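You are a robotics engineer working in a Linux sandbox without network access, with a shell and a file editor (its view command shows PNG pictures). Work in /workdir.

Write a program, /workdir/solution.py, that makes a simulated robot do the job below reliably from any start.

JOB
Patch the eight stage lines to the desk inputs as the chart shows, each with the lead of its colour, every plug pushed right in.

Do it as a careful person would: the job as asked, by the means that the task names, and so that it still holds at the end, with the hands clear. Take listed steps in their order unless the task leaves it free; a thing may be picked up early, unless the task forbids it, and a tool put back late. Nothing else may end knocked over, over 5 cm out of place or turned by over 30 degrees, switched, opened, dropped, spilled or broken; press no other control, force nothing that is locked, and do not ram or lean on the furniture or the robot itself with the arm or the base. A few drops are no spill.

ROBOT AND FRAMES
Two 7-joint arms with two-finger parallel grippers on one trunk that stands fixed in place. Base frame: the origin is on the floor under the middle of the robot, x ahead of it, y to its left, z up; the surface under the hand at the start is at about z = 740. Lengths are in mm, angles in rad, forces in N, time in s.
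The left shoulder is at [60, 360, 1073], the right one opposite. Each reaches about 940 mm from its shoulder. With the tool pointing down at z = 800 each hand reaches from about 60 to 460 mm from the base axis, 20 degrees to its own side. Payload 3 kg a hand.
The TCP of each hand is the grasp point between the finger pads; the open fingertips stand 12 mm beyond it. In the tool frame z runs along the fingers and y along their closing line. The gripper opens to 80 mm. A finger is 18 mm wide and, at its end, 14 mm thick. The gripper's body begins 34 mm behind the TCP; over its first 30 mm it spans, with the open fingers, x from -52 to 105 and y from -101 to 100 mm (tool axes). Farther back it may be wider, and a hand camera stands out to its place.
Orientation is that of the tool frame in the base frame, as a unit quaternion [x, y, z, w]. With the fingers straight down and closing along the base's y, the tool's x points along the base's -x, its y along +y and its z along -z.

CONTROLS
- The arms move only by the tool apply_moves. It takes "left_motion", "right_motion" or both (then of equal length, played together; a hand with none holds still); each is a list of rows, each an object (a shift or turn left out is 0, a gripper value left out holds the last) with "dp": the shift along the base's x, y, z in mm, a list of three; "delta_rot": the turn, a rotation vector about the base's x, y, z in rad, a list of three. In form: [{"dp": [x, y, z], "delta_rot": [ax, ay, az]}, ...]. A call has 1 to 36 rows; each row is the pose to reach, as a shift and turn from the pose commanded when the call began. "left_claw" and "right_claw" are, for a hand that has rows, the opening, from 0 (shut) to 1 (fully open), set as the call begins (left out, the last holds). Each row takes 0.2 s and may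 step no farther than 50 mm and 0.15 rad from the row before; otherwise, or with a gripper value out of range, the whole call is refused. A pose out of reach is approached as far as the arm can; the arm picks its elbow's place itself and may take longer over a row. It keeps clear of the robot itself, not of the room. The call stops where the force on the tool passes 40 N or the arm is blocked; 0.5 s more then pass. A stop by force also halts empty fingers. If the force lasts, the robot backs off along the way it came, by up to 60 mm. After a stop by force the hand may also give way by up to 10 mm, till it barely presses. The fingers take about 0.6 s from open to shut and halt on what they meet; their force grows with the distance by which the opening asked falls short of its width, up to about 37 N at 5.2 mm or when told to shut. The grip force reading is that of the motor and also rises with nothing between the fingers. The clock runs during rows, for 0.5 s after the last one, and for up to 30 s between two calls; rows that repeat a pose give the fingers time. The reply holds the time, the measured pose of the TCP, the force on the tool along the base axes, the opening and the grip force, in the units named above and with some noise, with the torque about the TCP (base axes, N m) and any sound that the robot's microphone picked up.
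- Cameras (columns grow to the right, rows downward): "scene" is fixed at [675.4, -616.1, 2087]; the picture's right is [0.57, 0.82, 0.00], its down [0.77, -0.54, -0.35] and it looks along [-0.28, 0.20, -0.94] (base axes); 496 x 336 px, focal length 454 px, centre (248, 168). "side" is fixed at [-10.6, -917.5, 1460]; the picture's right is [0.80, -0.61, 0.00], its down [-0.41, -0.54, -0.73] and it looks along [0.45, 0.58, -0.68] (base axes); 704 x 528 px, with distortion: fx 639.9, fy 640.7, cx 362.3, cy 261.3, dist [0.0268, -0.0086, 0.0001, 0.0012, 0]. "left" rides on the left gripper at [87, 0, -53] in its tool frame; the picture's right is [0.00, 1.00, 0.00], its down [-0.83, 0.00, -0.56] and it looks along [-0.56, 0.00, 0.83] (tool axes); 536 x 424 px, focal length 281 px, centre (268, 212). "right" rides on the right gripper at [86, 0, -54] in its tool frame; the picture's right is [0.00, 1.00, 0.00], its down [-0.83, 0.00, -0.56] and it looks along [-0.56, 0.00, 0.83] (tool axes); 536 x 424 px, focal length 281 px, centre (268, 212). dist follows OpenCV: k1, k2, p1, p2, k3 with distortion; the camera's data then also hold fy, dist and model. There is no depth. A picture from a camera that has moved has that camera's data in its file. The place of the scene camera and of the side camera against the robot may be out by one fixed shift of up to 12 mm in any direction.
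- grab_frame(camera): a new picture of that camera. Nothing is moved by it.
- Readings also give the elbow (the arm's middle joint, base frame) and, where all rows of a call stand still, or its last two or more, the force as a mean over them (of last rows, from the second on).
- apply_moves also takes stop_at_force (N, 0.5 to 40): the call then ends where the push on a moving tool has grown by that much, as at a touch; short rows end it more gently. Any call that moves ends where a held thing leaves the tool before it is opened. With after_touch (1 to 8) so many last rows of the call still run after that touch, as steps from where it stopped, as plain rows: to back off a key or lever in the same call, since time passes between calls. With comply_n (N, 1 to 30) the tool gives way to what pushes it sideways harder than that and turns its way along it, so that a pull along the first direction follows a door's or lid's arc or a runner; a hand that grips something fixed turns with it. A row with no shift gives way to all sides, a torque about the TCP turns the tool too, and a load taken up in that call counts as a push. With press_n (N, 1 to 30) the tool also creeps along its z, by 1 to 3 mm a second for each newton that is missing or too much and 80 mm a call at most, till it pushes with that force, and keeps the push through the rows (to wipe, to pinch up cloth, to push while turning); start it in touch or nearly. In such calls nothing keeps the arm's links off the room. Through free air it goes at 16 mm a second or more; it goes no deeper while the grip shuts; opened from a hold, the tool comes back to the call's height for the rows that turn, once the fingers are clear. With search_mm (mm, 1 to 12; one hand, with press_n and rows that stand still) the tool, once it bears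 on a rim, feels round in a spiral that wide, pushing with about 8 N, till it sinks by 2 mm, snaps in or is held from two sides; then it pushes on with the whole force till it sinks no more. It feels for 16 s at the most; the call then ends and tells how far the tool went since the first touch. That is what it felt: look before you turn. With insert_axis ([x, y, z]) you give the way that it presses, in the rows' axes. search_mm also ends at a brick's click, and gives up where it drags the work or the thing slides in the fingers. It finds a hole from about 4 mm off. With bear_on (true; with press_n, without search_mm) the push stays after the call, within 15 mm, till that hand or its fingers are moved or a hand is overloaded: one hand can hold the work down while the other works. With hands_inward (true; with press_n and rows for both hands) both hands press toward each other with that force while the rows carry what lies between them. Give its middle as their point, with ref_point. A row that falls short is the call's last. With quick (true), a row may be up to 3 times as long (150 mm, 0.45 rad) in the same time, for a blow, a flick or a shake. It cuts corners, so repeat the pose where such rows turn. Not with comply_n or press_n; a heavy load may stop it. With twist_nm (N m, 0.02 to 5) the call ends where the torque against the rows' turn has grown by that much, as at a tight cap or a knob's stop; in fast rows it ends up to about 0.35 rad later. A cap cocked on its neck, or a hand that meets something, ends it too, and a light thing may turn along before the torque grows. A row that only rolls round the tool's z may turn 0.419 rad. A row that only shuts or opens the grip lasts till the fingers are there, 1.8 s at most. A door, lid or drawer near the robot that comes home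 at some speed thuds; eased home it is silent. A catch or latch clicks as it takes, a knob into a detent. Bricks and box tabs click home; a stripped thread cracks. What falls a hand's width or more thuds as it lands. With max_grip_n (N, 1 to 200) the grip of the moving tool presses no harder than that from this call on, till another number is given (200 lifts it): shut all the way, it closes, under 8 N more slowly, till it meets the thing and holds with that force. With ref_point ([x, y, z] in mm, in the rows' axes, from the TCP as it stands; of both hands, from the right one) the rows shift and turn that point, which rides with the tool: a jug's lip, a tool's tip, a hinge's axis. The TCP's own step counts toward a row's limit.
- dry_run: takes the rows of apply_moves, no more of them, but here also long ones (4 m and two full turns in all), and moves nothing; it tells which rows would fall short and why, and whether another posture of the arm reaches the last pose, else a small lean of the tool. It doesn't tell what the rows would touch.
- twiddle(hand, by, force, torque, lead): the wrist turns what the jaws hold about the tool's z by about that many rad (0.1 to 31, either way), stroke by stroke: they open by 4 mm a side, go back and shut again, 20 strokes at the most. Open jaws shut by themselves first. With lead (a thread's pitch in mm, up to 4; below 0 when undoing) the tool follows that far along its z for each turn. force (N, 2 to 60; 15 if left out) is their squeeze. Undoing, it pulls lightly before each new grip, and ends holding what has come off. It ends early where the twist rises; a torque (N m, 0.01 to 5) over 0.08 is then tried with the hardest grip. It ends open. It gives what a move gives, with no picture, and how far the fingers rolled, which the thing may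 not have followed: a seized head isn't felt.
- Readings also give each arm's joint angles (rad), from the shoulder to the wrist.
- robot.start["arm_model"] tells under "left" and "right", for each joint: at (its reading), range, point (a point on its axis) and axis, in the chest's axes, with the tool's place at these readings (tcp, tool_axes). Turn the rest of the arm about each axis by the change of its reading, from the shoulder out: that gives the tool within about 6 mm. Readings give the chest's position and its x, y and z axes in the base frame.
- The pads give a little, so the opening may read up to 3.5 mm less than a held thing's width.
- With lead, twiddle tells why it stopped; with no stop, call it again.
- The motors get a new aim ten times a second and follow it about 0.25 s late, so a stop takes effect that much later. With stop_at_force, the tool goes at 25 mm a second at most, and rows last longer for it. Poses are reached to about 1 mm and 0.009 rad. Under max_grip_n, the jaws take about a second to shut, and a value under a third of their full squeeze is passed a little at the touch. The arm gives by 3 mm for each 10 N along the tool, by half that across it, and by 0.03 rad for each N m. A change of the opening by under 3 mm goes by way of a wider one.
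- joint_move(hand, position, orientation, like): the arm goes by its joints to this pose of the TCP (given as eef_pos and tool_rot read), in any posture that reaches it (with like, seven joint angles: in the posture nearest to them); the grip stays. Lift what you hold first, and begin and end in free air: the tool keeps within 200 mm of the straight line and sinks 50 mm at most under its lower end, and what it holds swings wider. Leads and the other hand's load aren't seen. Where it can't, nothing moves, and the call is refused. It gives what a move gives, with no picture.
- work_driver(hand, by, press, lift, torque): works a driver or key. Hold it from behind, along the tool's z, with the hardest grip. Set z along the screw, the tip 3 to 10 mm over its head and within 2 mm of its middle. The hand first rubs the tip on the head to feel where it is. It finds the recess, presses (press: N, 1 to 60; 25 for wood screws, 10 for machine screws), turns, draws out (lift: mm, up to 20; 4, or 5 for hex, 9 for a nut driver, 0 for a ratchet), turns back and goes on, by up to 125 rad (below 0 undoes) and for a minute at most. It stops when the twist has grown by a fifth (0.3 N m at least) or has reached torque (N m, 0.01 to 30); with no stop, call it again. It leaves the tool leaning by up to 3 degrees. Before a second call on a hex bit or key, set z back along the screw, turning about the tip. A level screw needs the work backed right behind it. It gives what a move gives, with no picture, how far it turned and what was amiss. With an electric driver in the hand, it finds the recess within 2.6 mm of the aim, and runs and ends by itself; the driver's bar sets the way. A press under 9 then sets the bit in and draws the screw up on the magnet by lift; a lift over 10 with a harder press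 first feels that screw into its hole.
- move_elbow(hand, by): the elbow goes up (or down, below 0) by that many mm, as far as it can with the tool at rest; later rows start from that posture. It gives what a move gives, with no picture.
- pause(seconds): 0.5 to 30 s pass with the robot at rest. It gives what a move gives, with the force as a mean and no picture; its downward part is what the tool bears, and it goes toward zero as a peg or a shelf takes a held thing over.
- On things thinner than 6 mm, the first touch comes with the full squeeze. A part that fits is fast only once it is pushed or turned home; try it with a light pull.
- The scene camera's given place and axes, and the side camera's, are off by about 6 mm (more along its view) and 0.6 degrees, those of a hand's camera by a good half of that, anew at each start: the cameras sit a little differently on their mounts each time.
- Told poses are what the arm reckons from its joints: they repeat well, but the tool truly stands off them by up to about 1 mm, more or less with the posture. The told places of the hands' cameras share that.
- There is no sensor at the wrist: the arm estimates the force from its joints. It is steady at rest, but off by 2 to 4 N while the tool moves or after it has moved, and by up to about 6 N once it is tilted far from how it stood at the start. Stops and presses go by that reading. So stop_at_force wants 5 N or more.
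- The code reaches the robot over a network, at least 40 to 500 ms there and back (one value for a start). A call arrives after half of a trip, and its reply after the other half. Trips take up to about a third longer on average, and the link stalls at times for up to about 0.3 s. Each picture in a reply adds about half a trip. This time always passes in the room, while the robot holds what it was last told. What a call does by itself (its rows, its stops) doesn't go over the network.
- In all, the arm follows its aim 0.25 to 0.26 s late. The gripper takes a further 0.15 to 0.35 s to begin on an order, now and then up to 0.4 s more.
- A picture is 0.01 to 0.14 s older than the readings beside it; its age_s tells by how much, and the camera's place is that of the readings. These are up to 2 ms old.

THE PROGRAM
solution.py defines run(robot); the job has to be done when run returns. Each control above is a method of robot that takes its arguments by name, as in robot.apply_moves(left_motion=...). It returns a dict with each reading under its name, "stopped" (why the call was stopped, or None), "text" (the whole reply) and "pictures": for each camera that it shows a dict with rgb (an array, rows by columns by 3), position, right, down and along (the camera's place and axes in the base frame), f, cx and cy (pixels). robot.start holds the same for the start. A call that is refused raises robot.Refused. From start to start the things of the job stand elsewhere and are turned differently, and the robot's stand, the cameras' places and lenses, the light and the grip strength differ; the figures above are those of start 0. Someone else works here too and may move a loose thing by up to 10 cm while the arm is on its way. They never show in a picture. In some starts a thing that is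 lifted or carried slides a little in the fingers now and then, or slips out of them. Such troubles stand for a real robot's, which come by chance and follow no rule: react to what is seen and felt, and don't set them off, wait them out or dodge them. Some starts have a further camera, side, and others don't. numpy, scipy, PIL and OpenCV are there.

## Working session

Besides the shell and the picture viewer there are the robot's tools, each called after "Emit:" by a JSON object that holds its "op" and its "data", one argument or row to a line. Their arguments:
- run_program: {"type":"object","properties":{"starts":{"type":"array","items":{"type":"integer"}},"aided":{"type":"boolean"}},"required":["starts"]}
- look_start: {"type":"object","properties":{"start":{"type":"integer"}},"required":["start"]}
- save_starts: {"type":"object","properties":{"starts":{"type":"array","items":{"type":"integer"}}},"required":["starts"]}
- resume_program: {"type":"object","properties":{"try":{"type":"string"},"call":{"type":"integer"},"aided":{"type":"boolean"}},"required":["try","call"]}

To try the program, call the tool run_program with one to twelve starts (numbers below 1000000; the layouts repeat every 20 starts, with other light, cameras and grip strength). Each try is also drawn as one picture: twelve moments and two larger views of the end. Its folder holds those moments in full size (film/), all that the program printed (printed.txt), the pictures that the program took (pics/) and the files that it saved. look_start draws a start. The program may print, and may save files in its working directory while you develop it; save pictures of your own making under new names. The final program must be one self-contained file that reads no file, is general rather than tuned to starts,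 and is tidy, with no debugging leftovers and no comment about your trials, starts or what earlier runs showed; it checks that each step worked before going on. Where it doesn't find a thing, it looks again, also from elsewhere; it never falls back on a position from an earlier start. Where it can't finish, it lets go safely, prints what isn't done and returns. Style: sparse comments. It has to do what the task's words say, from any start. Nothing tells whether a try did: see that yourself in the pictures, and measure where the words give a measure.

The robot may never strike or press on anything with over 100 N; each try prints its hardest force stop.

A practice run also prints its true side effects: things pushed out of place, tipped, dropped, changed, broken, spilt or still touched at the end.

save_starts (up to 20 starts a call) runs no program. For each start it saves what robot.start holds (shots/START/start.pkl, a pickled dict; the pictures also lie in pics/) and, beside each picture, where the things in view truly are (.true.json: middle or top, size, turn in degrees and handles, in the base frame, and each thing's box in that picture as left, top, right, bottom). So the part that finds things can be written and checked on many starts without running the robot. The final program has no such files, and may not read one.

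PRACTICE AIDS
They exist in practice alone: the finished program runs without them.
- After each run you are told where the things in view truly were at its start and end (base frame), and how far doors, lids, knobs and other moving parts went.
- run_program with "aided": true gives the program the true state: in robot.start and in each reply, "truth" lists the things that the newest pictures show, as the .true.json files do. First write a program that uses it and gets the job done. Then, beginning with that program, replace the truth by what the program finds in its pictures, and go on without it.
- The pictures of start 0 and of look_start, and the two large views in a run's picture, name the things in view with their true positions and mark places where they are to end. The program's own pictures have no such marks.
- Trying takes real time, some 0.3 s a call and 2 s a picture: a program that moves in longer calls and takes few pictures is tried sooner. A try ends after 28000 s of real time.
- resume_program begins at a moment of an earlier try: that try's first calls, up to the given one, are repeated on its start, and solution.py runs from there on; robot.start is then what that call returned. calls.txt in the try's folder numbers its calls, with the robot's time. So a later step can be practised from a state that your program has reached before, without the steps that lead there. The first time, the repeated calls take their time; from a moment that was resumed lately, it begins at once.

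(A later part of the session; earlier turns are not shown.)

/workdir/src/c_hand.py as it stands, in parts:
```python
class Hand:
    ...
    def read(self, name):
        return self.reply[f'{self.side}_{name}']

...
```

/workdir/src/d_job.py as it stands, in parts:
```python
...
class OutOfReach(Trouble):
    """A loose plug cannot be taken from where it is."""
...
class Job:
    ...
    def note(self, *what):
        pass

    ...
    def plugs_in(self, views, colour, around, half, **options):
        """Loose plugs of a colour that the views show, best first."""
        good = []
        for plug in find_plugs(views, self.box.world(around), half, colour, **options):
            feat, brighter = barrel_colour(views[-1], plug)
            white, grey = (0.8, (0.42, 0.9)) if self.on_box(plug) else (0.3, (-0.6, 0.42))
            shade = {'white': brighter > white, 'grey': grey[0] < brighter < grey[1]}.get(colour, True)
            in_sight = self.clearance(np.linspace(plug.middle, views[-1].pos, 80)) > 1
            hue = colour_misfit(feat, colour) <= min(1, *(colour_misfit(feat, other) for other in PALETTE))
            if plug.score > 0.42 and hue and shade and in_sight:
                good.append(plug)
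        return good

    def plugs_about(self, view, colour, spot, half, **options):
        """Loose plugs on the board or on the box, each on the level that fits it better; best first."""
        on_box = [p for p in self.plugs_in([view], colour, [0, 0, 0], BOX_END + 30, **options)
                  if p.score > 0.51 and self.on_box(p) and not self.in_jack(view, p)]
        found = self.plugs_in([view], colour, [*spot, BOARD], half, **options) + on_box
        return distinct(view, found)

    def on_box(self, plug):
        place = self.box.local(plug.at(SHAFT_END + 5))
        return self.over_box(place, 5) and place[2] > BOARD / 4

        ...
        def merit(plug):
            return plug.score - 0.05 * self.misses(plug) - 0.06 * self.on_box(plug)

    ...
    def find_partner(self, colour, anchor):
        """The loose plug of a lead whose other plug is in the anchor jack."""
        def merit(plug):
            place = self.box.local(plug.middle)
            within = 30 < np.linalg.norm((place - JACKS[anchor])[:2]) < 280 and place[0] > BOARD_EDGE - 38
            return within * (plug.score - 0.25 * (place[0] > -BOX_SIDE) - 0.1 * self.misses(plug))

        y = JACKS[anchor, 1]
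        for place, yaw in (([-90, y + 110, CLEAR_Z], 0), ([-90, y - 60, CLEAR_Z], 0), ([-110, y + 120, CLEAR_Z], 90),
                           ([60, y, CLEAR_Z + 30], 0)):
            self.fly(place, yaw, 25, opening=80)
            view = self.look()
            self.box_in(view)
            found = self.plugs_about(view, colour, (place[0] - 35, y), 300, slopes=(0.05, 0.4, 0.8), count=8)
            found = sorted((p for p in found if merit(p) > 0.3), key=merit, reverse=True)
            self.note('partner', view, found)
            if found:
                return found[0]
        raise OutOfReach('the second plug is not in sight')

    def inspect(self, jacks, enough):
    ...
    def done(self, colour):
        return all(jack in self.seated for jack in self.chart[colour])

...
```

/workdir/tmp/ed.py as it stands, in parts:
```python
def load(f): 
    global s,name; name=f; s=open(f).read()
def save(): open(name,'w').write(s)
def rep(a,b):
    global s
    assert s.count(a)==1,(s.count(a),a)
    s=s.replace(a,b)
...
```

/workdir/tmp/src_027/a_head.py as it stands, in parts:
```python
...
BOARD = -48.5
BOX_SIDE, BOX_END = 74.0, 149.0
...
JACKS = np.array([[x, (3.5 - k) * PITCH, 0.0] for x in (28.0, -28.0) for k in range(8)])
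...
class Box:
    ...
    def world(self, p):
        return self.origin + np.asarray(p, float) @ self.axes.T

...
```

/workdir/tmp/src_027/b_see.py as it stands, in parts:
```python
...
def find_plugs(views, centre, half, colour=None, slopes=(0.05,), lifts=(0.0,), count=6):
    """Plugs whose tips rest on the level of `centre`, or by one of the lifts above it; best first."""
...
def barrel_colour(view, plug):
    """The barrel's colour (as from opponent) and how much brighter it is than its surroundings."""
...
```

```bash
cd /workdir && cat src/b_see.py src/c_hand.py
```

```text
def name_colours(rgb):
    """Names for eight colours that are the palette in some order, and the worst misfit."""
    seen, known = opponent(rgb), opponent(list(PALETTE.values()))
    seen, known = seen - seen.mean(0), known - known.mean(0)
    seen[:, 1:] *= known[:, 1:].std() / max(seen[:, 1:].std(), 1e-3)
    cost = np.linalg.norm(seen[:, None] - known, axis=-1)
    rows, columns = linear_sum_assignment(cost ** 2)
    return [list(PALETTE)[k] for k in columns], cost[rows, columns].max()


def read_chart(view):
    """Read the chart's diagram; returns {colour: (stage jack, desk jack)} or None."""
    light = view.feat[..., 0]
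    paper = cv2.GaussianBlur(cv2.dilate(light, np.ones((61, 61))), (0, 0), 15)
    up, right = view.axes[2, :2], -view.axes[1, :2]
    dots = np.float32([[0.1 + 0.1146 * k, v] for v in (0.309, 0.691) for k in range(8)])
    for depth in (0.75, 0.95, 0.55, 1.15):
        dark = cv2.morphologyEx((light < paper - depth).astype(np.uint8), cv2.MORPH_OPEN, np.ones((3, 3)))
        for outline in cv2.findContours(dark, cv2.RETR_LIST, cv2.CHAIN_APPROX_NONE)[0]:
            hull = cv2.convexHull(outline)
            quad = cv2.approxPolyDP(hull, 0.02 * cv2.arcLength(hull, True), True)[:, 0].astype(np.float32)
            if len(quad) != 4 or cv2.contourArea(quad) < 5000:
                continue
            order = [np.argmax(quad @ (unit(right) * a + unit(up) * b)) for a, b in ((-1, 1), (1, 1), (1, -1), (-1, -1))]
            if len(set(order)) < 4:
                continue
            warp = cv2.getPerspectiveTransform(np.float32([[0, 0], [1, 0], [1, 1], [0, 1]]), quad[order])
            spots = np.clip(cv2.perspectiveTransform(dots[None], warp)[0], 0, np.array(light.shape[::-1]) - 1)
            rgb = np.array([cv2.getRectSubPix(view.rgb, (3, 3), tuple(map(float, s))).mean((0, 1)) for s in spots])
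            (stage, misfit_a), (desk, misfit_b) = name_colours(rgb[:8]), name_colours(rgb[8:])
            if max(misfit_a, misfit_b) < 0.5:
                return {c: (stage.index(c), 8 + desk.index(c)) for c in PALETTE}
    return None


class Plug:
    """A plug's tip, and its axis from the tip toward the cable."""

    def __init__(self, tip, axis, score=0.0, colour=None):
        self.tip, self.axis, self.score, self.colour = np.array(tip, float), unit(axis), score, colour

    def at(self, s):
        return self.tip + np.multiply.outer(s, self.axis)

    @property
    def middle(self):
        return self.at(50.0)


def plug_edges():
    """A plug's edges as (weight, sign, points); a point is (s, radius, angle, step in s, step in radius).

    The angle runs round the plug from the side that faces the camera. With a sign, the step must lead to brighter;
    an edge with a weight below 0 must not be there.
    """
    edges = []
    for side in (-90, 90):
        for first, last, r0, r1, weight, sign in (
                (36, 43, 7, 7, 1, 0), (44, 51, 7, 7, 1, 0), (53, 60, 7, 7, 1, 0), (31, 34, 7, 7, .5, 0),
                (4, 14, SHAFT_R, SHAFT_R, .8, 0), (16, 27, SHAFT_R, SHAFT_R, .8, 0), (66, 71, 4.2, 3.4, 1, 1),
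                (-6, -2, SHAFT_R - 0.5, SHAFT_R - 0.5, -.6, 0)):
            edges.append((weight, sign, [(s, r, side, 0, 1) for s, r in np.linspace((first, r0), (last, r1), 4)]))
        edges.append((.4, 0, [(SHAFT_END, r, side, -1, 0) for r in (5, 5.5, 6, 6.5)]))
        edges.append((.7, 0, [(COLLAR_END, 7, side * a, 1, 0) for a in (.1, .25, .4, .55)]))
    edges.append((2, 1, [(BARREL_END, 4.6, a, -1, 0) for a in (-40, -15, 15, 40)]))
    edges.append((.7, 1, [(BOOT_END, 3.0, a, 1, 0) for a in (-15, -5, 5, 15)]))
    edges.append((.7, 0, [(0.3, r, 90, -1, 0) for r in (-1.2, -.4, .4, 1.2)]))
    weight, sign, points = zip(*edges)
    return np.array(weight) / np.maximum(weight, 0).sum(), np.array(sign), np.array(points, float)


EDGE_WEIGHT, EDGE_SIGN, EDGE_POINTS = plug_edges()
BOOT_EDGES = EDGE_POINTS[:, 0, 0] == 66
HELD_WEIGHT = EDGE_WEIGHT * np.select([EDGE_POINTS[:, 0, 0] == s for s in (-6, 0.3, SHAFT_END, COLLAR_END)], [0, 0, 0, 2], 1)
SEATED_WEIGHT = EDGE_WEIGHT * np.select([EDGE_POINTS[:, 0, 0] <= SHAFT_END, EDGE_POINTS[:, 0, 0] == COLLAR_END], [0, 3], 1)
BARREL_POINTS = np.array([(s, 7, a) for s in (39, 45, 51, 57) for a in (-35, 0, 35)], float)


def on_plug(view, tips, axes, s, r, angle):
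    """Points on the surface of each of several plugs, as the view's camera faces them."""
    side = unit(np.cross(axes, tips + 40 * axes - view.pos))
    face = np.cross(axes, side)
    a = np.radians(angle)
    local = np.stack([s, r * np.cos(a), r * np.sin(a)], -1)
    out = tips[:, None] + local.reshape(-1, 3) @ np.stack([axes, face, side], 1)
    return out.reshape((len(tips),) + local.shape)


def colour_misfit(feat, colour):
    """How far colours (as from opponent) are from a lead's colour in hue and strength; 1 is the limit."""
    want = opponent(PALETTE[colour])[1:]
    size = np.linalg.norm(want)
    if size < 0.2:
        return np.linalg.norm(feat[..., 1:], axis=-1) / 0.3
    along, across = feat[..., 1:] @ want / size, feat[..., 1:] @ [-want[1], want[0]] / size
    hue = np.arctan2(across, along) / (0.3 if want[1] > 0.5 else 0.5)
    return np.hypot(hue, np.maximum(0.8 - along / size, 0) / 0.45)


def plug_scores(view, tips, axes, gap, colour=None, weight=EDGE_WEIGHT):
    """How well plugs at these poses fit the picture's edges, sampled `gap` to either side."""
    s, r, angle, ds, dr = np.moveaxis(EDGE_POINTS, -1, 0)
    inner, outer = (view.sample(on_plug(view, tips, axes, s + g * ds, r + g * dr, angle)) for g in (-gap, gap))
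    step = (outer - inner).mean(2)
    size = np.linalg.norm(step * [1, 1.3, 1.3], axis=-1)
    size = np.where(EDGE_SIGN > 0, np.maximum(step[..., 0], 0) * 0.6, size)
    score = (size / (size + 0.2)) @ weight
    barrel = view.sample(on_plug(view, tips, axes, *BARREL_POINTS.T))
    score -= 0.25 * np.minimum(barrel.std(1) @ [0.6, 1, 1], 1)
    boot = inner[..., 0][:, BOOT_EDGES].mean((1, 2))
    score -= 0.5 * np.clip(0.3 - (barrel[..., 0].mean(1) - boot), 0, 0.5)
    if colour:
        score -= 0.15 * np.clip(colour_misfit(barrel, colour) - 0.6, 0, 1.5).mean(1)
    return score


def refine_plug(views, plug, spread, floors, colour=None, rounds=7):
    """Climb to the best pose near a guess that rests on one of the floors; spread is (level, height, heading, slope)."""
    rng = np.random.default_rng(0)
    mean = np.r_[plug.at(45.0), np.arctan2(plug.axis[1], plug.axis[0]), np.arcsin(np.clip(plug.axis[2], -1, 1))]
    root = np.diag([spread[0], *spread]).astype(float)
    scale = np.linalg.norm(views[-1].pos - mean[:3]) / views[-1].f
    for k in range(rounds + 1):
        x = mean + rng.standard_normal((160, 5)) @ root.T if k < rounds else mean[None]
        axes = np.stack([np.cos(x[:, 3]) * np.cos(x[:, 4]), np.sin(x[:, 3]) * np.cos(x[:, 4]), np.sin(x[:, 4])], -1)
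        tips = x[:, :3] - 45 * axes
        gap = max(2.0 - 0.3 * k, 1.4 * scale, 0.9)
        score = np.mean([plug_scores(v, tips, axes, gap, colour) for v in views], 0)
        lowest = tips[:, 2] + (np.outer(axes[:, 2], [2, SHAFT_END, BARREL_END]) - [SHAFT_R, BARREL_R, BARREL_R]).min(1)
        score -= np.minimum(0.02 * np.maximum(min(floors) - lowest - 0.7, 0), 0.2)
        score -= np.minimum(0.004 * np.abs(np.subtract.outer(lowest, floors)).min(1), 0.03)
        score -= 0.03 * np.abs(x[:, 4])
        if k == rounds:
            return Plug(tips[0], axes[0], float(score[0]), colour)
        best = x[np.argsort(score)[-16:]]
        offsets = best - mean
        root = np.linalg.cholesky(0.6 * offsets.T @ offsets / len(best) + 0.12 * root @ root.T + 1e-10 * np.eye(5))
        mean = best.mean(0)


def peaks(image, floor, count, size):
    top = (image >= cv2.dilate(image, np.ones((size, size)))) & (image > floor)
    index = np.argwhere(top)
    return index[np.argsort(-image[top])[:count]]


def plug_seeds(view, centre, half, colour):
    """Spots of a level that look like a boot or a barrel, each with its distance from the plug's tip."""
    grid = plane_grid(centre, half, 1.5)
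    feat = view.sample(grid)
    seen = view.inside(grid, 4)
    light = np.ascontiguousarray(feat[..., 0])

    def blur(image, mm):
        return cv2.GaussianBlur(image, (0, 0), mm / 1.5)

    boots = blur(cv2.morphologyEx(light, cv2.MORPH_BLACKHAT, cv2.getStructuringElement(cv2.MORPH_ELLIPSE, (9, 9))), 2.5)
    seeds = [(grid[i, j], 68.0) for i, j in peaks(boots * seen, 0.15, 60, 7)]
    if colour:
        match = blur(np.exp(-colour_misfit(feat, colour) ** 2).astype(np.float32), 4)
        if colour in ('white', 'grey'):
            match *= np.clip(blur(light, 4) - blur(light, 14), 0, 0.5) * 2
        seeds += [(grid[i, j], 49.5) for i, j in peaks((match - 0.5 * blur(match, 14)) * seen, 0.1, 14, 7)]
    return seeds


def find_plugs(views, centre, half, colour=None, slopes=(0.05,), lifts=(0.0,), count=6):
    """Plugs whose tips rest on the level of `centre`, or by one of the lifts above it; best first."""
    centre, view = np.asarray(centre, float), views[-1]
    heading, lift = (a.ravel() for a in np.meshgrid(np.radians(np.arange(0, 360, 7.5)), lifts))
    seeds = plug_seeds(view, centre + [0, 0, BARREL_R], half, colour)
    guesses = []
    for slope in slopes:
        axes = np.stack([np.cos(heading) * np.cos(slope), np.sin(heading) * np.cos(slope), 0 * heading + np.sin(slope)], -1)
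        rough = []
        for point, s in seeds:
            height = centre[2] + lift + max(BARREL_R + (s - SHAFT_END) * np.sin(slope), SHAFT_R + s * np.sin(slope))
            ray = point - view.pos
            tips = view.pos + np.outer((height - view.pos[2]) / ray[2], ray) - s * axes
            score = np.mean([plug_scores(v, tips, axes, 2.2, colour) for v in views], 0)
            k = np.argmax(score)
            rough.append(Plug(tips[k], axes[k], score[k]))
        guesses += sorted(rough, key=lambda p: -p.score)[:count]
    spread = (1.8, 0.5, 0.07, 0.03) if len(views) == 1 else (1.8, 2.0, 0.07, 0.08)
    floors = centre[2] + np.minimum(lifts, 0)
    return distinct(view, [refine_plug(views, p, spread, floors, colour) for p in guesses])


def apart(view, a, b):
    """Distance of two points across the line of sight."""
    return np.linalg.norm(np.cross(a - b, unit(b - view.pos)))


def distinct(view, plugs):
    """The best of each group of plugs that are in the same place in the picture, best first."""
    kept = []
    for plug in sorted(plugs, key=lambda p: -p.score):
        if all(apart(view, plug.middle, other.middle) > 12 for other in kept):
            kept.append(plug)
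    return kept


def barrel_colour(view, plug):
    """The barrel's colour (as from opponent) and how much brighter it is than its surroundings."""
    tips, axes = plug.tip[None], plug.axis[None]
    s, r, angle = BARREL_POINTS.T
    barrel = np.median(view.sample(on_plug(view, tips, axes, s, r, angle))[0], 0)
    around = view.sample(on_plug(view, tips, axes, s, r + 7 + angle / 20, np.where(np.arange(len(s)) % 2, 90, -90)))[0]
    burnt_out = max(barrel[0] - opponent([215] * 3)[0], 0)
    return barrel, barrel[0] + 1.3 * burnt_out - np.percentile(around[:, 0], 70)


def held_plug(views, colour, play):
    """The plug between the pads, from views in the tool's frame; play is by how much (rad) it may lean."""
    rng = np.random.default_rng(0)
    usual, scatter = np.array([0.6, 0.0, GRIP_AT + 5.0, -0.03]), np.array([1.0, 1.5, 5.0, play])
    s, angle = np.broadcast_arrays(np.add.outer(SHAFT_RINGS, [-1.3, 0, 1.3])[..., None], [-30.0, -10, 10, 30])
    mean, root = usual, np.diag(np.maximum(scatter, [1.8, 0, 0, 0.06]))
    for k in range(12):
        x = mean + rng.standard_normal((500, 4)) @ root.T
        axes = np.stack([np.sin(x[:, 3]), 0 * x[:, 3], -np.cos(x[:, 3])], -1)
        tips = x[:, :3] * [1, 1, 0] + [0, 0, PAD_DEPTH] - (x[:, 2:3] - PAD_DEPTH) * axes
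        score = -0.015 * (((x - usual) / scatter) ** 2).sum(1)
        for view in views:
            light = view.sample(on_plug(view, tips, axes, s, SHAFT_R, angle))[..., 0].mean(-1)
            rings = np.maximum(np.minimum(light[..., 0], light[..., 2]) - light[..., 1], 0)
            edges = plug_scores(view, tips, axes, max(1.6 - 0.2 * k, 0.5), colour, HELD_WEIGHT)
            score += (edges + 0.1 * (rings / (rings + 0.1)).sum(1)) / len(views)
        best = np.argsort(score)[-40:]
        offsets = x[best] - mean
        root = np.linalg.cholesky(0.6 * offsets.T @ offsets / len(best) + 0.15 * root @ root.T)
        mean = x[best].mean(0)
    return Plug(tips[best].mean(0), axes[best].mean(0), float(score[best].mean()), colour)


def standing_out(views, jack, colour):
    """How much evidence the views hold of a plug of this colour in the jack, and how far it stands out."""
    lifts = np.arange(-4, 24, 0.5)
    tips, axes = jack + np.outer(lifts - SHAFT_END, UP), np.tile(UP, (len(lifts), 1))
    total = np.zeros(len(lifts))
    for view in views:
        if view.inside(jack + np.outer([0, 55], UP), 12).all() and unit(view.pos - jack - 25 * UP)[2] < 0.87:
            score = plug_scores(view, tips, axes, 1.0, colour, SEATED_WEIGHT)
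            total += score * (score.max() > 0.28)
    return total.max(), lifts[np.argmax(total)]

class Hand:
    """One arm, with the pose that it was last told to take."""

    def __init__(self, robot, side):
        self.robot, self.side = robot, side
        self.reply = robot.start
        self.sounds = ''
        self.pos, self.rot = self.measured()
        camera = robot.start['pictures'].get(side) or self.picture()
        self.camera = {name: np.array(camera[name]) @ self.rot for name in ('right', 'down', 'along')}
        self.camera['position'] = (camera['position'] - self.pos) @ self.rot

    def read(self, name):
        return self.reply[f'{self.side}_{name}']

    def measured(self):
        return np.array(self.read('eef_pos'), float), Rotation.from_quat(self.read('tool_rot')).as_matrix()

    def steps(self, poses, step):
        out, (pos, rot) = [], (self.pos, self.rot)
        for goal, goal_rot in poses:
            shift, swing = np.asarray(goal, float) - pos, turn_between(rot, goal_rot)
            count = int(np.ceil(max(np.linalg.norm(shift) / step, np.linalg.norm(swing) / 0.145, 1e-6)))
            out += [(pos + shift * k / count, turn(swing * k / count) @ rot) for k in range(1, count + 1)]
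            pos, rot = out[-1]
        return out

    def rows(self, poses):
        rows = [{'dp': (p - self.pos).tolist(), 'delta_rot': turn_between(self.rot, r).tolist()} for p, r in poses]
        return {f'{self.side}_motion': rows}

    def can_reach(self, *poses):
        return 'fall short' not in self.robot.dry_run(**self.rows(poses))['text']

    def go(self, *poses, step=48.0, hold=0, opening=None, **options):
        """Move through the poses; False if the hand was stopped or stayed far from the last one."""
        todo = self.steps(poses or [(self.pos, self.rot)], step)
        todo += todo[-1:] * hold
        if opening is not None:
            options[f'{self.side}_claw'] = opening / 80
        for first in range(0, len(todo), 36):
            part = todo[first:first + 36]
            self.reply = self.robot.apply_moves(**self.rows(part), **options)
            self.sounds += self.reply['text'].partition('heard')[2]
            self.pos, self.rot = part[-1]
            pos, rot = self.measured()
            off, load = np.linalg.norm(pos - self.pos), np.linalg.norm(self.read('force'))
            failed = self.reply['stopped'] or off > 12 + load / 5 or np.linalg.norm(turn_between(rot, self.rot)) > 0.15
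            if failed or 'press_n' in options or 'out of reach' in self.reply['text'] or (off > 3 and load <= 5):
                self.pos, self.rot = pos, rot
            if failed:
                return False
        return True

    def heard(self, sound):
        """Whether there was such a sound since this was last asked."""
        there = sound in self.sounds
        self.sounds = self.sounds.replace(sound, '')
        return there

    def shift(self, by, **options):
        return self.go((self.pos + by, self.rot), **options)

    def swing_to(self, pos, rot, like):
        try:
            self.reply = self.robot.joint_move(hand=self.side, position=list(map(float, pos)), like=like,
                                               orientation=Rotation.from_matrix(rot).as_quat().tolist())
        except self.robot.Refused:
            return
        self.pos, self.rot = self.measured()

    def picture(self):
        return self.robot.grab_frame(camera=self.side)['pictures'][self.side]


def block_points(x, y, z):
    axes = [np.linspace(a, b, int(np.ceil(abs(b - a) / 11)) + 1) for a, b in (x, y, z)]
    return np.stack(np.meshgrid(*axes), -1).reshape(-1, 3)


HAND_POINTS = np.vstack([block_points((-32, 32), (-101, 101), (-34, -58)),
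                         block_points((-52, -32), (-17, 17), (-34, -70)),
                         block_points((68, 105), (-18, 18), (-36, -70))])
SHOULDER = np.array([60.0, -360.0, 1073.0])


def finger_points(opening):
    inner = opening / 2
    one = np.vstack([block_points((-9, 9), (inner, inner + 14), (-9, 12)),
                     block_points((-10, 10), (inner + 10, inner + 26), (-22, -34))])
    return np.vstack([one, one * [1, -1, 1]])


FINGER_POINTS = {opening: finger_points(opening) for opening in (18, 21, 26, 42, 46, 52)}


def wrist_room(pos, rot):
    """Distance from the shoulder to the wrist; the elbow folds no further than to about 215."""
    arm = pos - 210 * rot[:, 2] - SHOULDER
    along = arm @ rot[:, 2]
    return np.hypot(along, np.sqrt(max(arm @ arm - along ** 2, 0)) - 88)


def eased(pos, rot):
    """The pose, with the wrist leaned away from the shoulder where the arm would be folded up."""
    axis = np.cross(UP, unit((pos - SHOULDER) * [1, 1, 0]))
    for lean in np.radians(np.arange(0, 31, 2.0)):
        leaned = turn(axis * lean) @ rot
        if wrist_room(pos, leaned) > 226:
            break
    return pos, leaned
```

```bash
cd /workdir && cat src/z_debug.py; ls runs/028_start101 | head -30; grep -n "partner" runs/028_start101/printed.txt | tail -20; ls -t tmp | head -12; cat t49.py
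```

```text
# ---- development wrapper ----
import pickle as _pk, time as _tm
np.set_printoptions(precision=1, suppress=True, linewidth=220)
_log = open('log.txt', 'w', buffering=1)
_state = {'n': 0, 'call': 0, 't0': _tm.time(), 'job': None}


class _Robot:
    def __init__(self, robot):
        self._r, self.start, self.Refused = robot, robot.start, robot.Refused

    def __getattr__(self, name):
        def call(**kw):
            o = getattr(self._r, name)(**kw)
            _state['call'] += 1
            if 'right_eef_pos' in o and name != 'grab_frame':
                extra = [l for l in o['text'].split('\n') if not l.startswith(('time', 'left_', 'right_', 'chest', 'right joints', 'left joints', 'stops so'))]
                job = _state['job']
                p = np.array(o['right_eef_pos'])
                p = job.box.local(p) if job and job.box else p
                rows = len(kw.get('right_motion', []))
                print(f"    #{_state['call']} {name} t={o['time']:.1f} real={_tm.time() - _state['t0']:.0f} rows={rows} p={p} F={o['right_force']} w={o['right_gripper_width']} q={np.round(o['right_joint angles'], 1).tolist()}", *extra, file=_log)
            elif name == 'dry_run':
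                print(f"    #{_state['call']} dry {o['text']}", file=_log)
            if 'truth' in o:
                _state['truth'] = o['truth']
            return o
        return call


def _note(self, *what):
    _state['job'] = self
    what = list(what)
    if len(what) > 1 and isinstance(what[1], View):
        _state['n'] += 1
        view, plugs = what[1], what[2]
        name = f"n{_state['n']:03d}_{what[0].replace(' ', '_')}"
        pic = dict(rgb=view.rgb, f=view.f, cx=view.centre[0] + .5, cy=view.centre[1] + .5, position=view.told_pos,
                   right=view.told_axes[:, 0], down=view.told_axes[:, 1], along=view.told_axes[:, 2])
        _pk.dump(dict(pictures={'right': pic}, mount=self.mount, box=(self.box.origin, self.box.yaw), pose=self.hand.measured(),
                      plugs=[(p.tip, p.axis, p.score, p.colour) for p in plugs], seated=dict(self.seated), truth=_state.get('truth'),
                      width=self.hand.read('gripper_width')), open(name + '.pkl', 'wb'))
        im = view.rgb.copy()
        pr = np.array([(0, 2), (2, 3.175), (30, 3.175), (30, 7), (35, 7), (61, 7), (64, 4.5), (72, 3.3)], float)
        s, r = np.r_[pr[:, 0], pr[::-1, 0]], np.r_[pr[:, 1], -pr[::-1, 1]]
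        for p in plugs:
            uv = view.project(on_plug(view, p.tip[None], p.axis[None], s, r, 90 + 0 * s)[0])
            cv2.polylines(im, [np.rint(uv * 16).astype(np.int32)], True, (255, 0, 255), 1, cv2.LINE_AA, 4)
        cv2.imwrite(name + '.jpg', im[:, :, ::-1])
        what[0:3] = [name, [(p.colour, self.box.local(p.middle).round() if what[0] != 'held' else '', 'hd', round(np.degrees(np.arctan2(-p.axis[1], -p.axis[0]))), 'sl', round(np.degrees(np.arcsin(p.axis[2]))), round(p.score, 2)) for p in plugs]]
    elif what[0] in _SIDE_NOTES and 'side' in self.robot.start['pictures']:
        _state['n'] += 1
        cv2.imwrite(f"n{_state['n']:03d}_side_{what[0].replace(' ', '_')}.jpg", self.robot.grab_frame(camera='side')['pictures']['side']['rgb'][:, :, ::-1])
    print(*what, file=_log)


Job.note = _note
_run = run


import os as _os
_START = int(_os.getcwd().split('start')[-1]) if 'start' in _os.getcwd() else -1


def run(robot):
    globals().update(_VARIANTS.get(_START, {}))
    _run(_Robot(robot))
    print('real', round(_tm.time() - _state['t0']))


def _restore(robot, path):
    job = Job(_Robot(robot))
    o = _pk.load(open('/workdir/runs/' + path, 'rb'))
    job.mount, job.box, job.seated = o['mount'], Box(*o['box']), dict(o['seated'])
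    job.desk = job.box
    job.chart = {'red': (0, 9), 'orange': (1, 8), 'yellow': (5, 11), 'green': (2, 12), 'blue': (4, 14), 'purple': (3, 10), 'white': (6, 15), 'grey': (7, 13)}
    import glob
    views = [View(_pk.load(open(f, 'rb'))['pictures']['right'], job.mount) for f in sorted(glob.glob('/workdir/runs/' + path.split('/')[0] + '/n00*.pkl')) if 'held' not in f]
    job.lettering = panel_lettering(views, job.box)
    _state['job'] = job
    return job
calls.txt
film
film.png
log.txt
n001_lead.jpg
n001_lead.pkl
n002_side.jpg
n002_side.pkl
n003_pick.jpg
n003_pick.pkl
n004_held.jpg
n004_held.pkl
n005_partner.jpg
n005_partner.pkl
n006_side.jpg
n006_side.pkl
n007_pick.jpg
n007_pick.pkl
n008_held.jpg
n008_held.pkl
n009_snag.jpg
n009_snag.pkl
n010_lead.jpg
n010_lead.pkl
n011_side.jpg
n011_side.pkl
n012_pick.jpg
n012_pick.pkl
n013_held.jpg
n013_held.pkl
o.png
e61.py
mock
mock_out.txt
e60.py
insp.pkl
src_027
e34.py
e33.py
e32.py
src_026
e31.py
import sys,pickle,glob,cv2,re,numpy as np
for f in ('a_head','b_see','c_hand','d_job'): exec(open(f'src/{f}.py').read())
np.set_printoptions(precision=1,suppress=True)
ims=[]
for n in ('n281','n201','n209','n069','n230','n240'):
    f=glob.glob(f'runs/028_start101/{n}*.pkl')[0]
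    o=pickle.load(open(f,'rb')); v=View(o['pictures']['right'],o['mount'])
    j=Job.__new__(Job); j.box=j.desk=Box(*o['box']); j.seated=o['seated']
    c=j.box.local(o['pose'][0])
    print(n)
    for p in find_plugs([v],j.box.world([c[0]-35,-51,BOARD]),300,'grey',slopes=(0.05,0.4,0.8),count=8)[:5]:
        feat,br=barrel_colour(v,p)
        print('  ',j.box.local(p.middle),round(p.score,2),'bright',round(float(br),2),'misfit',round(float(colour_misfit(feat,'grey')),2),round(float(colour_misfit(feat,'white')),2),'sight',round(j.clearance(np.linspace(p.middle,v.pos,80)),1))
```

```bash
cd /workdir && grep -n -B12 -A6 "154" runs/028_start100/printed.txt | head -60; cat tmp/e61.py
```

```text
exec(open('tmp/ed.py').read())
load('src/d_job.py')
rep("""        x, y, z = self.hand.rot[:, 0] @ self.box.axes
        return self.here(), (np.degrees(np.arctan2(-y, -x)) + 135) % 360 - 135, np.degrees(np.arcsin(z))
""","""        \"\"\"The hand's place, yaw and tilt; the wrist's last joint tells which way round the hand has turned.\"\"\"
        x, y, z = self.hand.rot[:, 0] @ self.box.axes
        lowest = -135 - np.clip(np.degrees(self.hand.read('joint angles')[6]) + 25, -70, 70)
        return self.here(), (np.degrees(np.arctan2(-y, -x)) - lowest) % 360 + lowest, np.degrees(np.arcsin(z))
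""")
cut("    def unwind(self):","    # Seeing",'''    def unwind(self):
        """Bring the elbow back over the shoulder if the arm has wound itself round."""
        joints = np.abs(self.hand.read('joint angles'))
        if joints[1] > 1.45 or joints[2] > 1.2:
            place = [-70, np.clip(self.here()[1], -100, 100), 280]
            with suppress(Trouble):
                self.fly(place, 0)
            pos, rot = self.pose(place, 0)
            bearing = float(np.arctan2(*(pos - SHOULDER)[1::-1]))
            if self.here()[2] > CROSS_Z:
                self.hand.swing_to(pos, rot, [bearing / 2, -0.4, bearing / 2, 2.5, 0.0, 1.0, bearing])

''')
rep("""            outcome = trouble
            self.let_go()
""","""            outcome = trouble
            self.let_go()
            self.unwind()
""")
save()
```

```bash
cd /workdir && cat > tmp/e62.py <<'EOF'
exec(open('tmp/ed.py').read())
load('src/d_job.py')
rep("""        good = []
        for plug in find_plugs(views, self.box.world(around), half, colour, **options):
            feat, brighter = barrel_colour(views[-1], plug)
            white, grey = (0.8, (0.42, 0.9)) if self.on_box(plug) else (0.3, (-0.6, 0.42))
            shade = {'white': brighter > white, 'grey': grey[0] < brighter < grey[1]}.get(colour, True)
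""","""        good, leeway = [], 0.35 if self.chart and self.done('white') else 0.0
        for plug in find_plugs(views, self.box.world(around), half, colour, **options):
            feat, brighter = barrel_colour(views[-1], plug)
            white, grey = (0.8, (0.42, 0.9)) if self.on_box(plug) else (0.3, (-0.6, 0.42))
            shade = {'white': brighter > white, 'grey': grey[0] < brighter < grey[1] + leeway}.get(colour, True)
""")
rep("""        y = JACKS[anchor, 1]
        for place, yaw in""","""        y, found = JACKS[anchor, 1], []
        for place, yaw in""")
rep("""            found = self.plugs_about(view, colour, (place[0] - 35, y), 300, slopes=(0.05, 0.4, 0.8), count=8)
            found = sorted((p for p in found if merit(p) > 0.3), key=merit, reverse=True)
            self.note('partner', view, found)
            if found:
                return found[0]
        raise OutOfReach('the second plug is not in sight')
""","""            seen = self.plugs_about(view, colour, (place[0] - 35, y), 300, slopes=slopes, count=8)
            if max(map(merit, seen), default=0) < 0.42:
                seen += self.plugs_in([view], colour, [-BOX_SIDE - 90, place[1] - 25, BOARD], 110, slopes=slopes)
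            found = sorted((p for p in found + seen if merit(p) > 0.3), key=merit, reverse=True)
            self.note('partner', view, found)
            if found and merit(found[0]) > 0.42:
                break
        if not found:
            raise OutOfReach('the second plug is not in sight')
        return found[0]
""")
rep("y, found = JACKS[anchor, 1], []","y, slopes, found = JACKS[anchor, 1], (0.05, 0.4, 0.8), []")
save()
EOF
cp -r src tmp/src_028b; python3 tmp/e62.py; grep -n "def plane_grid" -A6 src/a_head.py; grep -n "BOX_SIDE\b.*=" src/a_head.py | head -3; grep -n "partner" runs/028_start101/log.txt | tail -30
```

```text
100:def plane_grid(centre, half, step):
101-    """Points of a level square; rows run along x, columns along y."""
102-    t = np.arange(-half, half + step / 2, step)
103-    x, y = np.meshgrid(t, t, indexing='ij')
104-    return np.asarray(centre, float) + np.stack([x, y, 0 * x], -1)
105-
106-
21:BOX_SIDE, BOX_END = 74.0, 149.0
476:n071_partner []
479:n072_partner []
511:n075_partner [('grey', array([-94., -48., -41.]), 'hd', 21, 'sl', 1, 0.46)]
526:n079_partner [('grey', array([-113.,  -49.,  -39.]), 'hd', 27, 'sl', 8, 0.53)]
612:n092_partner [('grey', array([-157., -231.,  -41.]), 'hd', -75, 'sl', 1, 0.45)]
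650:n097_partner [('grey', array([-134.,   -4.,  -40.]), 'hd', -168, 'sl', 3, 0.53)]
715:n109_partner [('grey', array([-124.,  -92.,  -40.]), 'hd', 149, 'sl', 4, 0.5)]
789:n120_partner [('green', array([-129.,  151.,  -40.]), 'hd', 110, 'sl', 6, 0.57)]
858:n128_partner [('purple', array([-134.,  196.,  -41.]), 'hd', 106, 'sl', 1, 0.58)]
874:n132_partner [('purple', array([-135.,  194.,  -41.]), 'hd', 106, 'sl', 1, 0.57)]
967:n147_partner [('red', array([-101.,  267.,  -40.]), 'hd', 135, 'sl', 5, 0.57)]
983:n151_partner [('red', array([-99., 265., -40.]), 'hd', 135, 'sl', 5, 0.6)]
1053:n159_partner [('orange', array([-131.,  251.,  -41.]), 'hd', 111, 'sl', 2, 0.59)]
1247:n201_partner [('grey', array([115.,  87., -41.]), 'hd', 94, 'sl', 2, 0.61), ('grey', array([118.,  25., -41.]), 'hd', -141, 'sl', -2, 0.6)]
1258:n205_partner [('grey', array([120.,  24., -41.]), 'hd', -139, 'sl', -1, 0.61)]
1269:n209_partner []
1272:n210_partner []
1275:n211_partner []
1278:n212_partner [('grey', array([-113.,  -76.,  -40.]), 'hd', 82, 'sl', 5, 0.56)]
1331:n217_partner [('grey', array([-94., -15., -41.]), 'hd', -68, 'sl', 2, 0.54)]
1346:n221_partner [('grey', array([-94., -15., -39.]), 'hd', -68, 'sl', 8, 0.52)]
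1364:n225_partner [('grey', array([-96., -11., -27.]), 'hd', -65, 'sl', 22, 0.48)]
1410:n230_partner []
1413:n231_partner [('grey', array([-98., -98., -10.]), 'hd', 51, 'sl', 45, 0.48)]
1424:n235_partner []
1427:n236_partner [('grey', array([-98., -97., -10.]), 'hd', 50, 'sl', 45, 0.47)]
1438:n240_partner []
1441:n241_partner []
1444:n242_partner [('grey', array([-87., -85., -41.]), 'hd', -100, 'sl', 2, 0.49)]
1641:n281_partner [('grey', array([119.,  22., -41.]), 'hd', -146, 'sl', -4, 0.59), ('grey', array([117.,  84., -41.]), 'hd', 90, 'sl', 1, 0.58)]
```

```bash
cd /workdir && grep -n -B8 -A6 -i "154\|stopped.*1[0-9][0-9]" runs/028_start100/log.txt | cut -c1-260 | grep -v "^--" | head -70; cat runs/028_start100/printed.txt
```

```text
1-    #1 apply_moves t=3.4 real=2 rows=0 p=[ 321.  -491.2 1076.8] F=[-1.5, -1.0, -1.8] w=79.9 q=[-0.4, -0.9, -0.1, 2.8, -0.0, 1.2, -0.4]
2-    #2 apply_moves t=5.0 real=4 rows=5 p=[ 409.5 -279.6 1099.8] F=[-1.4, -0.7, -1.2] w=79.9 q=[-0.2, -0.7, 0.3, 2.6, 0.2, 1.2, 0.0]
3-    #4 apply_moves t=7.3 real=7 rows=6 p=[ 478.  -314.   906.6] F=[-0.7, -0.2, -2.8] w=79.9 q=[-0.3, 0.0, 0.4, 2.5, 0.0, 0.9, 0.1]
4-    #6 apply_moves t=9.9 real=10 rows=9 p=[ 457.9 -253.9  907.2] F=[1.5, -0.7, -1.1] w=79.9 q=[-0.2, -0.1, 0.5, 2.7, 0.1, 0.6, 1.2]
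5-    #8 apply_moves t=12.4 real=13 rows=9 p=[467.1 -84.2 967.7] F=[-1.5, -0.9, -1.7] w=79.9 q=[-0.0, 0.2, 0.6, 2.1, 0.1, 1.2, 0.5]
6-    #10 apply_moves t=15.6 real=17 rows=12 p=[ 457.6 -224.3  892.2] F=[-2.1, -1.1, 0.2] w=79.9 q=[-0.1, -0.0, 0.4, 2.7, 0.0, 0.5, -1.3]
7-    #12 apply_moves t=17.1 real=19 rows=4 p=[ 458.  -384.1  892.4] F=[0.0, 2.4, 0.8] w=79.9 q=[-0.3, -0.1, 0.2, 2.7, 0.1, 0.5, -1.7]
8-    #14 apply_moves t=20.3 real=23 rows=12 p=[ 467.6 -544.   966.6] F=[-1.1, 2.4, -0.9] w=79.9 q=[-0.6, 0.0, 0.2, 2.3, -0.1, 1.2, -0.3]
9:survey 0.2843651915470391 [ 2.2  2.7 -0.3 -0.  -0.   0. ] [ 461.7 -313.1  797.2]
10-    #16 apply_moves t=26.7 real=33 rows=6 p=[ -0.4   0.6 204.7] F=[-0.3, -2.2, -0.7] w=79.9 q=[-0.3, -0.5, 0.5, 2.9, 0.4, 0.4, -0.1]
11-===== white
12-    #18 apply_moves t=28.6 real=36 rows=6 p=[-38.6 234.2 170.1] F=[1.0, -0.5, 0.6] w=79.9 q=[-0.2, 0.1, 0.8, 2.2, 0.2, 1.2, 0.5]
13-    box 0.55 0.78 [ 0.2 -0.5  0. ] -0.11
14-n001_lead [('white', array([-40., 235., -40.]), 'hd', -89, 'sl', 3, 0.6), ('white', array([-78., 234., -41.]), 'hd', -89, 'sl', 2, 0.6)]
15-    #20 apply_moves t=30.7 real=40 rows=4 p=[-39.9 240.3 170.1] F=[-0.5, -0.5, 0.7] w=42.0 q=[-0.2, -0.2, 0.9, 2.5, 0.1, 0.7, 0.8]
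182-    #150 apply_moves t=354.6 real=665 rows=30 p=[ 93.2 -71.4 169.8] F=[-0.7, 0.4, -1.2] w=79.9 q=[0.0, -0.0, -0.0, 2.4, -0.1, 0.7, -2.4]
183-    box 1.0 0.82 [-0.8  1.   0. ] 0.02
184-n027_inspect []
185-    stands E 0.32 -0.5
186-===== yellow
187-    #152 apply_moves t=359.2 real=670 rows=18 p=[-89.8 234.2 171. ] F=[-2.0, 0.6, -1.5] w=79.9 q=[0.2, -0.0, 0.4, 2.4, 0.3, 1.2, 0.5]
188-    box 0.59 0.64 [ 0.7 -0.9  0. ] -0.04
189-n028_lead [('yellow', array([-118.,  235.,  -41.]), 'hd', -90, 'sl', 2, 0.63), ('yellow', array([-156.,  235.,  -41.]), 'hd', -90, 'sl', 1, 0.62)]
190:    #154 apply_moves t=361.8 real=674 rows=5 p=[-118.6  240.7  170.8] F=[-0.1, -1.7, -0.2] w=41.9 q=[0.2, -0.4, 0.6, 2.7, 0.2, 0.7, 0.9]
191-    #155 apply_moves t=366.0 real=679 rows=2 p=[-118.2  241.6   80.9] F=[-2.2, -0.4, 0.4] w=41.9 q=[0.1, -0.1, 0.8, 2.7, -0.1, 0.4, 1.1]
192-n029_side []
193-    #157 apply_moves t=369.2 real=682 rows=12 p=[-118.6  241.1   80.3] F=[0.8, 0.8, -0.9] w=41.9 q=[-0.5, -0.2, 1.4, 2.7, 0.4, 0.5, 2.1]
194-n030_pick [('yellow', array([-118.,  234.,  -41.]), 'hd', -90, 'sl', 0, 0.62)]
195-    #159 dry every row is in reach
196-grip 0.6 [-117.7  240.2  -35.7] [-89.8  -0.3  26. ]
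310-in 6 True 0 1
311-    #246 apply_moves t=582.7 real=1497 rows=4 p=[-27.8 -51.7  28.1] F=[-2.2, -1.6, 1.7] w=19.7 q=[-1.8, -0.3, 2.0, 2.8, 0.9, 0.3, -0.2]
312-    #247 apply_moves t=585.2 real=1513 rows=2 p=[-38.9 -47.5  71.2] F=[0.9, 0.0, -1.2] w=19.7 q=[-1.2, -0.4, 1.4, 2.8, 0.8, 0.5, -0.2]
313-    #248 apply_moves t=589.7 real=1524 rows=3 p=[-39.3 -47.3 170.3] F=[-1.2, -1.3, -1.4] w=19.7 q=[-0.9, -0.7, 1.0, 2.8, 0.8, 0.9, -0.2]
314-    #249 apply_moves t=591.8 real=1530 rows=5 p=[-89.5  58.8 169.8] F=[-0.2, -0.2, -2.2] w=79.5 q=[-0.9, -0.6, 1.1, 2.6, 0.5, 1.4, -0.2]
315-    box 1.0 0.78 [ 0.5 -0.4  0. ] -0.04
316-n048_partner [('grey', array([-131.,  115.,  -40.]), 'hd', 113, 'sl', 4, 0.49)]
317-    #251 apply_moves t=595.4 real=1538 rows=6 p=[-128.8  109.7  169.9] F=[0.3, -1.5, -0.7] w=41.4 q=[-0.3, -0.9, 0.9, 2.9, 0.9, 1.0, -0.8]
318:    #252 apply_moves t=599.5 real=1546 rows=2 p=[-128.4  109.4   81.9] F=[-1.9, -1.0, 2.1] w=41.4 q=[-0.5, -0.6, 1.2, 2.9, 0.9, 0.7, -0.8]
319-n049_side []
320-    #254 apply_moves t=602.7 real=1553 rows=12 p=[-128.4  109.3   82.2] F=[-1.1, -2.0, 0.1] w=41.4 q=[-0.3, -0.5, 1.1, 3.0, 0.6, 0.5, -1.8]
321-n050_pick [('grey', array([-131.,  114.,  -38.]), 'hd', 113, 'sl', 8, 0.5)]
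322-    #256 dry every row is in reach
323-grip 0.3 [-129.1  108.9  -30.6] [112.8   8.2  42. ]
324-    #257 apply_moves t=609.4 real=1568 rows=4 p=[-128.6  108.6  -31.3] F=[1.8, -1.3, -0.5] w=41.4 q=[-1.8, -0.3, 2.6, 2.9, 0.7, 0.1, -1.8]
325-    #258 apply_moves t=612.4 real=1574 rows=1 p=[-128.7  108.7  -31.2] F=[1.7, -0.6, -0.6] w=13.3 q=[-1.8, -0.3, 2.6, 2.9, 0.7, 0.1, -1.8]
326-    #259 apply_moves t=614.2 real=1582 rows=1 p=[-128.7  108.6   -0.6] F=[0.0, 0.0, -3.5] w=13.3 q=[-1.4, -0.2, 2.1, 2.9, 0.5, 0.2, -1.7]
327:    #260 apply_moves t=621.3 real=1614 rows=4 p=[-134.8   64.5  154.9] F=[-0.4, -0.3, -1.2] w=13.3 q=[-0.2, -0.8, 0.8, 3.0, 0.5, 0.9, -2.1]
328-    #261 apply_moves t=626.5 real=1642 rows=16 p=[-135.1  -10.6  100.2] F=[-0.1, -0.6, -1.1] w=13.3 q=[-1.3, -0.7, 1.5, 2.6, 0.6, 1.4, -0.5]
329-    #262 apply_moves t=630.1 real=1662 rows=2 p=[-130.1  -10.3   24.7] F=[-1.5, -1.9, -0.3] w=13.3 q=[-1.6, -0.7, 1.9, 2.6, 0.7, 1.3, -0.5]
330-at wall
331-    #263 apply_moves t=633.8 real=1686 rows=9 p=[-79.1 -11.2  46. ] F=[-1.9, 1.2, -1.6] w=13.2 q=[-1.1, -0.6, 1.6, 2.9, 1.3, 0.6, -0.8]
332-upright
333-    #264 apply_moves t=635.2 real=1693 rows=4 p=[-84.5 -10.8  45.9] F=[0.9, 0.8, -0.8] w=12.7 q=[-1.1, -0.6, 1.6, 2.9, 1.3, 0.6, -0.8]
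393-n058_side []
394-    #311 apply_moves t=745.4 real=2079 rows=12 p=[-123.2  150.7   79.6] F=[0.1, -0.4, 0.4] w=42.0 q=[0.5, -0.2, 0.2, 2.9, -0.1, 0.5, -1.2]
395-n059_pick [('green', array([-126.,  156.,  -38.]), 'hd', 112, 'sl', 9, 0.54)]
396-    #313 dry every row is in reach
397-grip 0.0 [-123.9  151.1  -32.5] [112.3   8.7  42. ]
398-    #314 apply_moves t=752.0 real=2090 rows=4 p=[-124.3  151.2  -32.8] F=[1.4, 0.5, 0.3] w=42.0 q=[0.5, 0.3, 0.0, 2.8, -0.9, 0.2, -0.5]
399-    #315 apply_moves t=755.2 real=2096 rows=1 p=[-124.3  151.2  -32.8] F=[0.5, 0.2, -0.4] w=13.0 q=[0.5, 0.3, 0.0, 2.8, -0.9, 0.2, -0.5]
400-    #316 apply_moves t=757.0 real=2103 rows=1 p=[-124.6  151.    -3.1] F=[-0.7, 0.3, -0.7] w=13.0 q=[0.4, 0.2, 0.1, 2.8, -0.7, 0.3, -0.7]
401:    #317 apply_moves t=764.3 real=2133 rows=4 p=[-135.    97.8  154.1] F=[-0.1, 0.0, -1.3] w=12.9 q=[0.5, -0.6, 0.1, 3.0, -0.2, 0.8, -1.5]
402-    #318 apply_moves t=769.5 real=2153 rows=16 p=[-135.1   23.1   99.7] F=[-2.1, 0.2, -3.4] w=12.9 q=[0.0, -0.1, 0.2, 2.7, 0.1, 1.2, 0.1]
403-    #319 apply_moves t=772.9 real=2166 rows=2 p=[-132.6   22.7   36.2] F=[-1.0, -0.1, -2.7] w=0.0 q=[-0.0, 0.1, 0.2, 2.6, 0.1, 1.0, 0.1] stopped in row 2 (right hand): the held thing left the tool; the commanded pose is now the measured one
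404-n060_TROUBLE [] the arm did not get there
405-    #321 apply_moves t=775.1 real=2174 rows=5 p=[-132.7   22.7   36.2] F=[-2.0, 0.7, -2.8] w=14.0 q=[-0.0, 0.1, 0.2, 2.6, 0.1, 1.0, 0.1]
406-    #322 apply_moves t=781.0 real=2183 rows=3 p=[-133.    23.   170.3] F=[-0.5, -0.7, -4.8] w=14.0 q=[0.0, -0.2, 0.2, 2.6, 0.1, 1.5, 0.1]
407-    #323 apply_moves t=782.5 real=2185 rows=2 p=[-90.1  93.2 170.7] F=[-1.5, -0.3, -1.7] w=79.8 q=[0.1, -0.2, 0.3, 2.6, 0.2, 1.2, 0.2]
440-    #352 apply_moves t=859.4 real=2301 rows=1 p=[-124.3   29.9   -2.2] F=[-2.4, -0.4, -1.8] w=12.9 q=[-0.5, 0.1, 0.7, 3.0, -0.6, 0.3, 0.2]
All eight leads are patched.
real 4334
```

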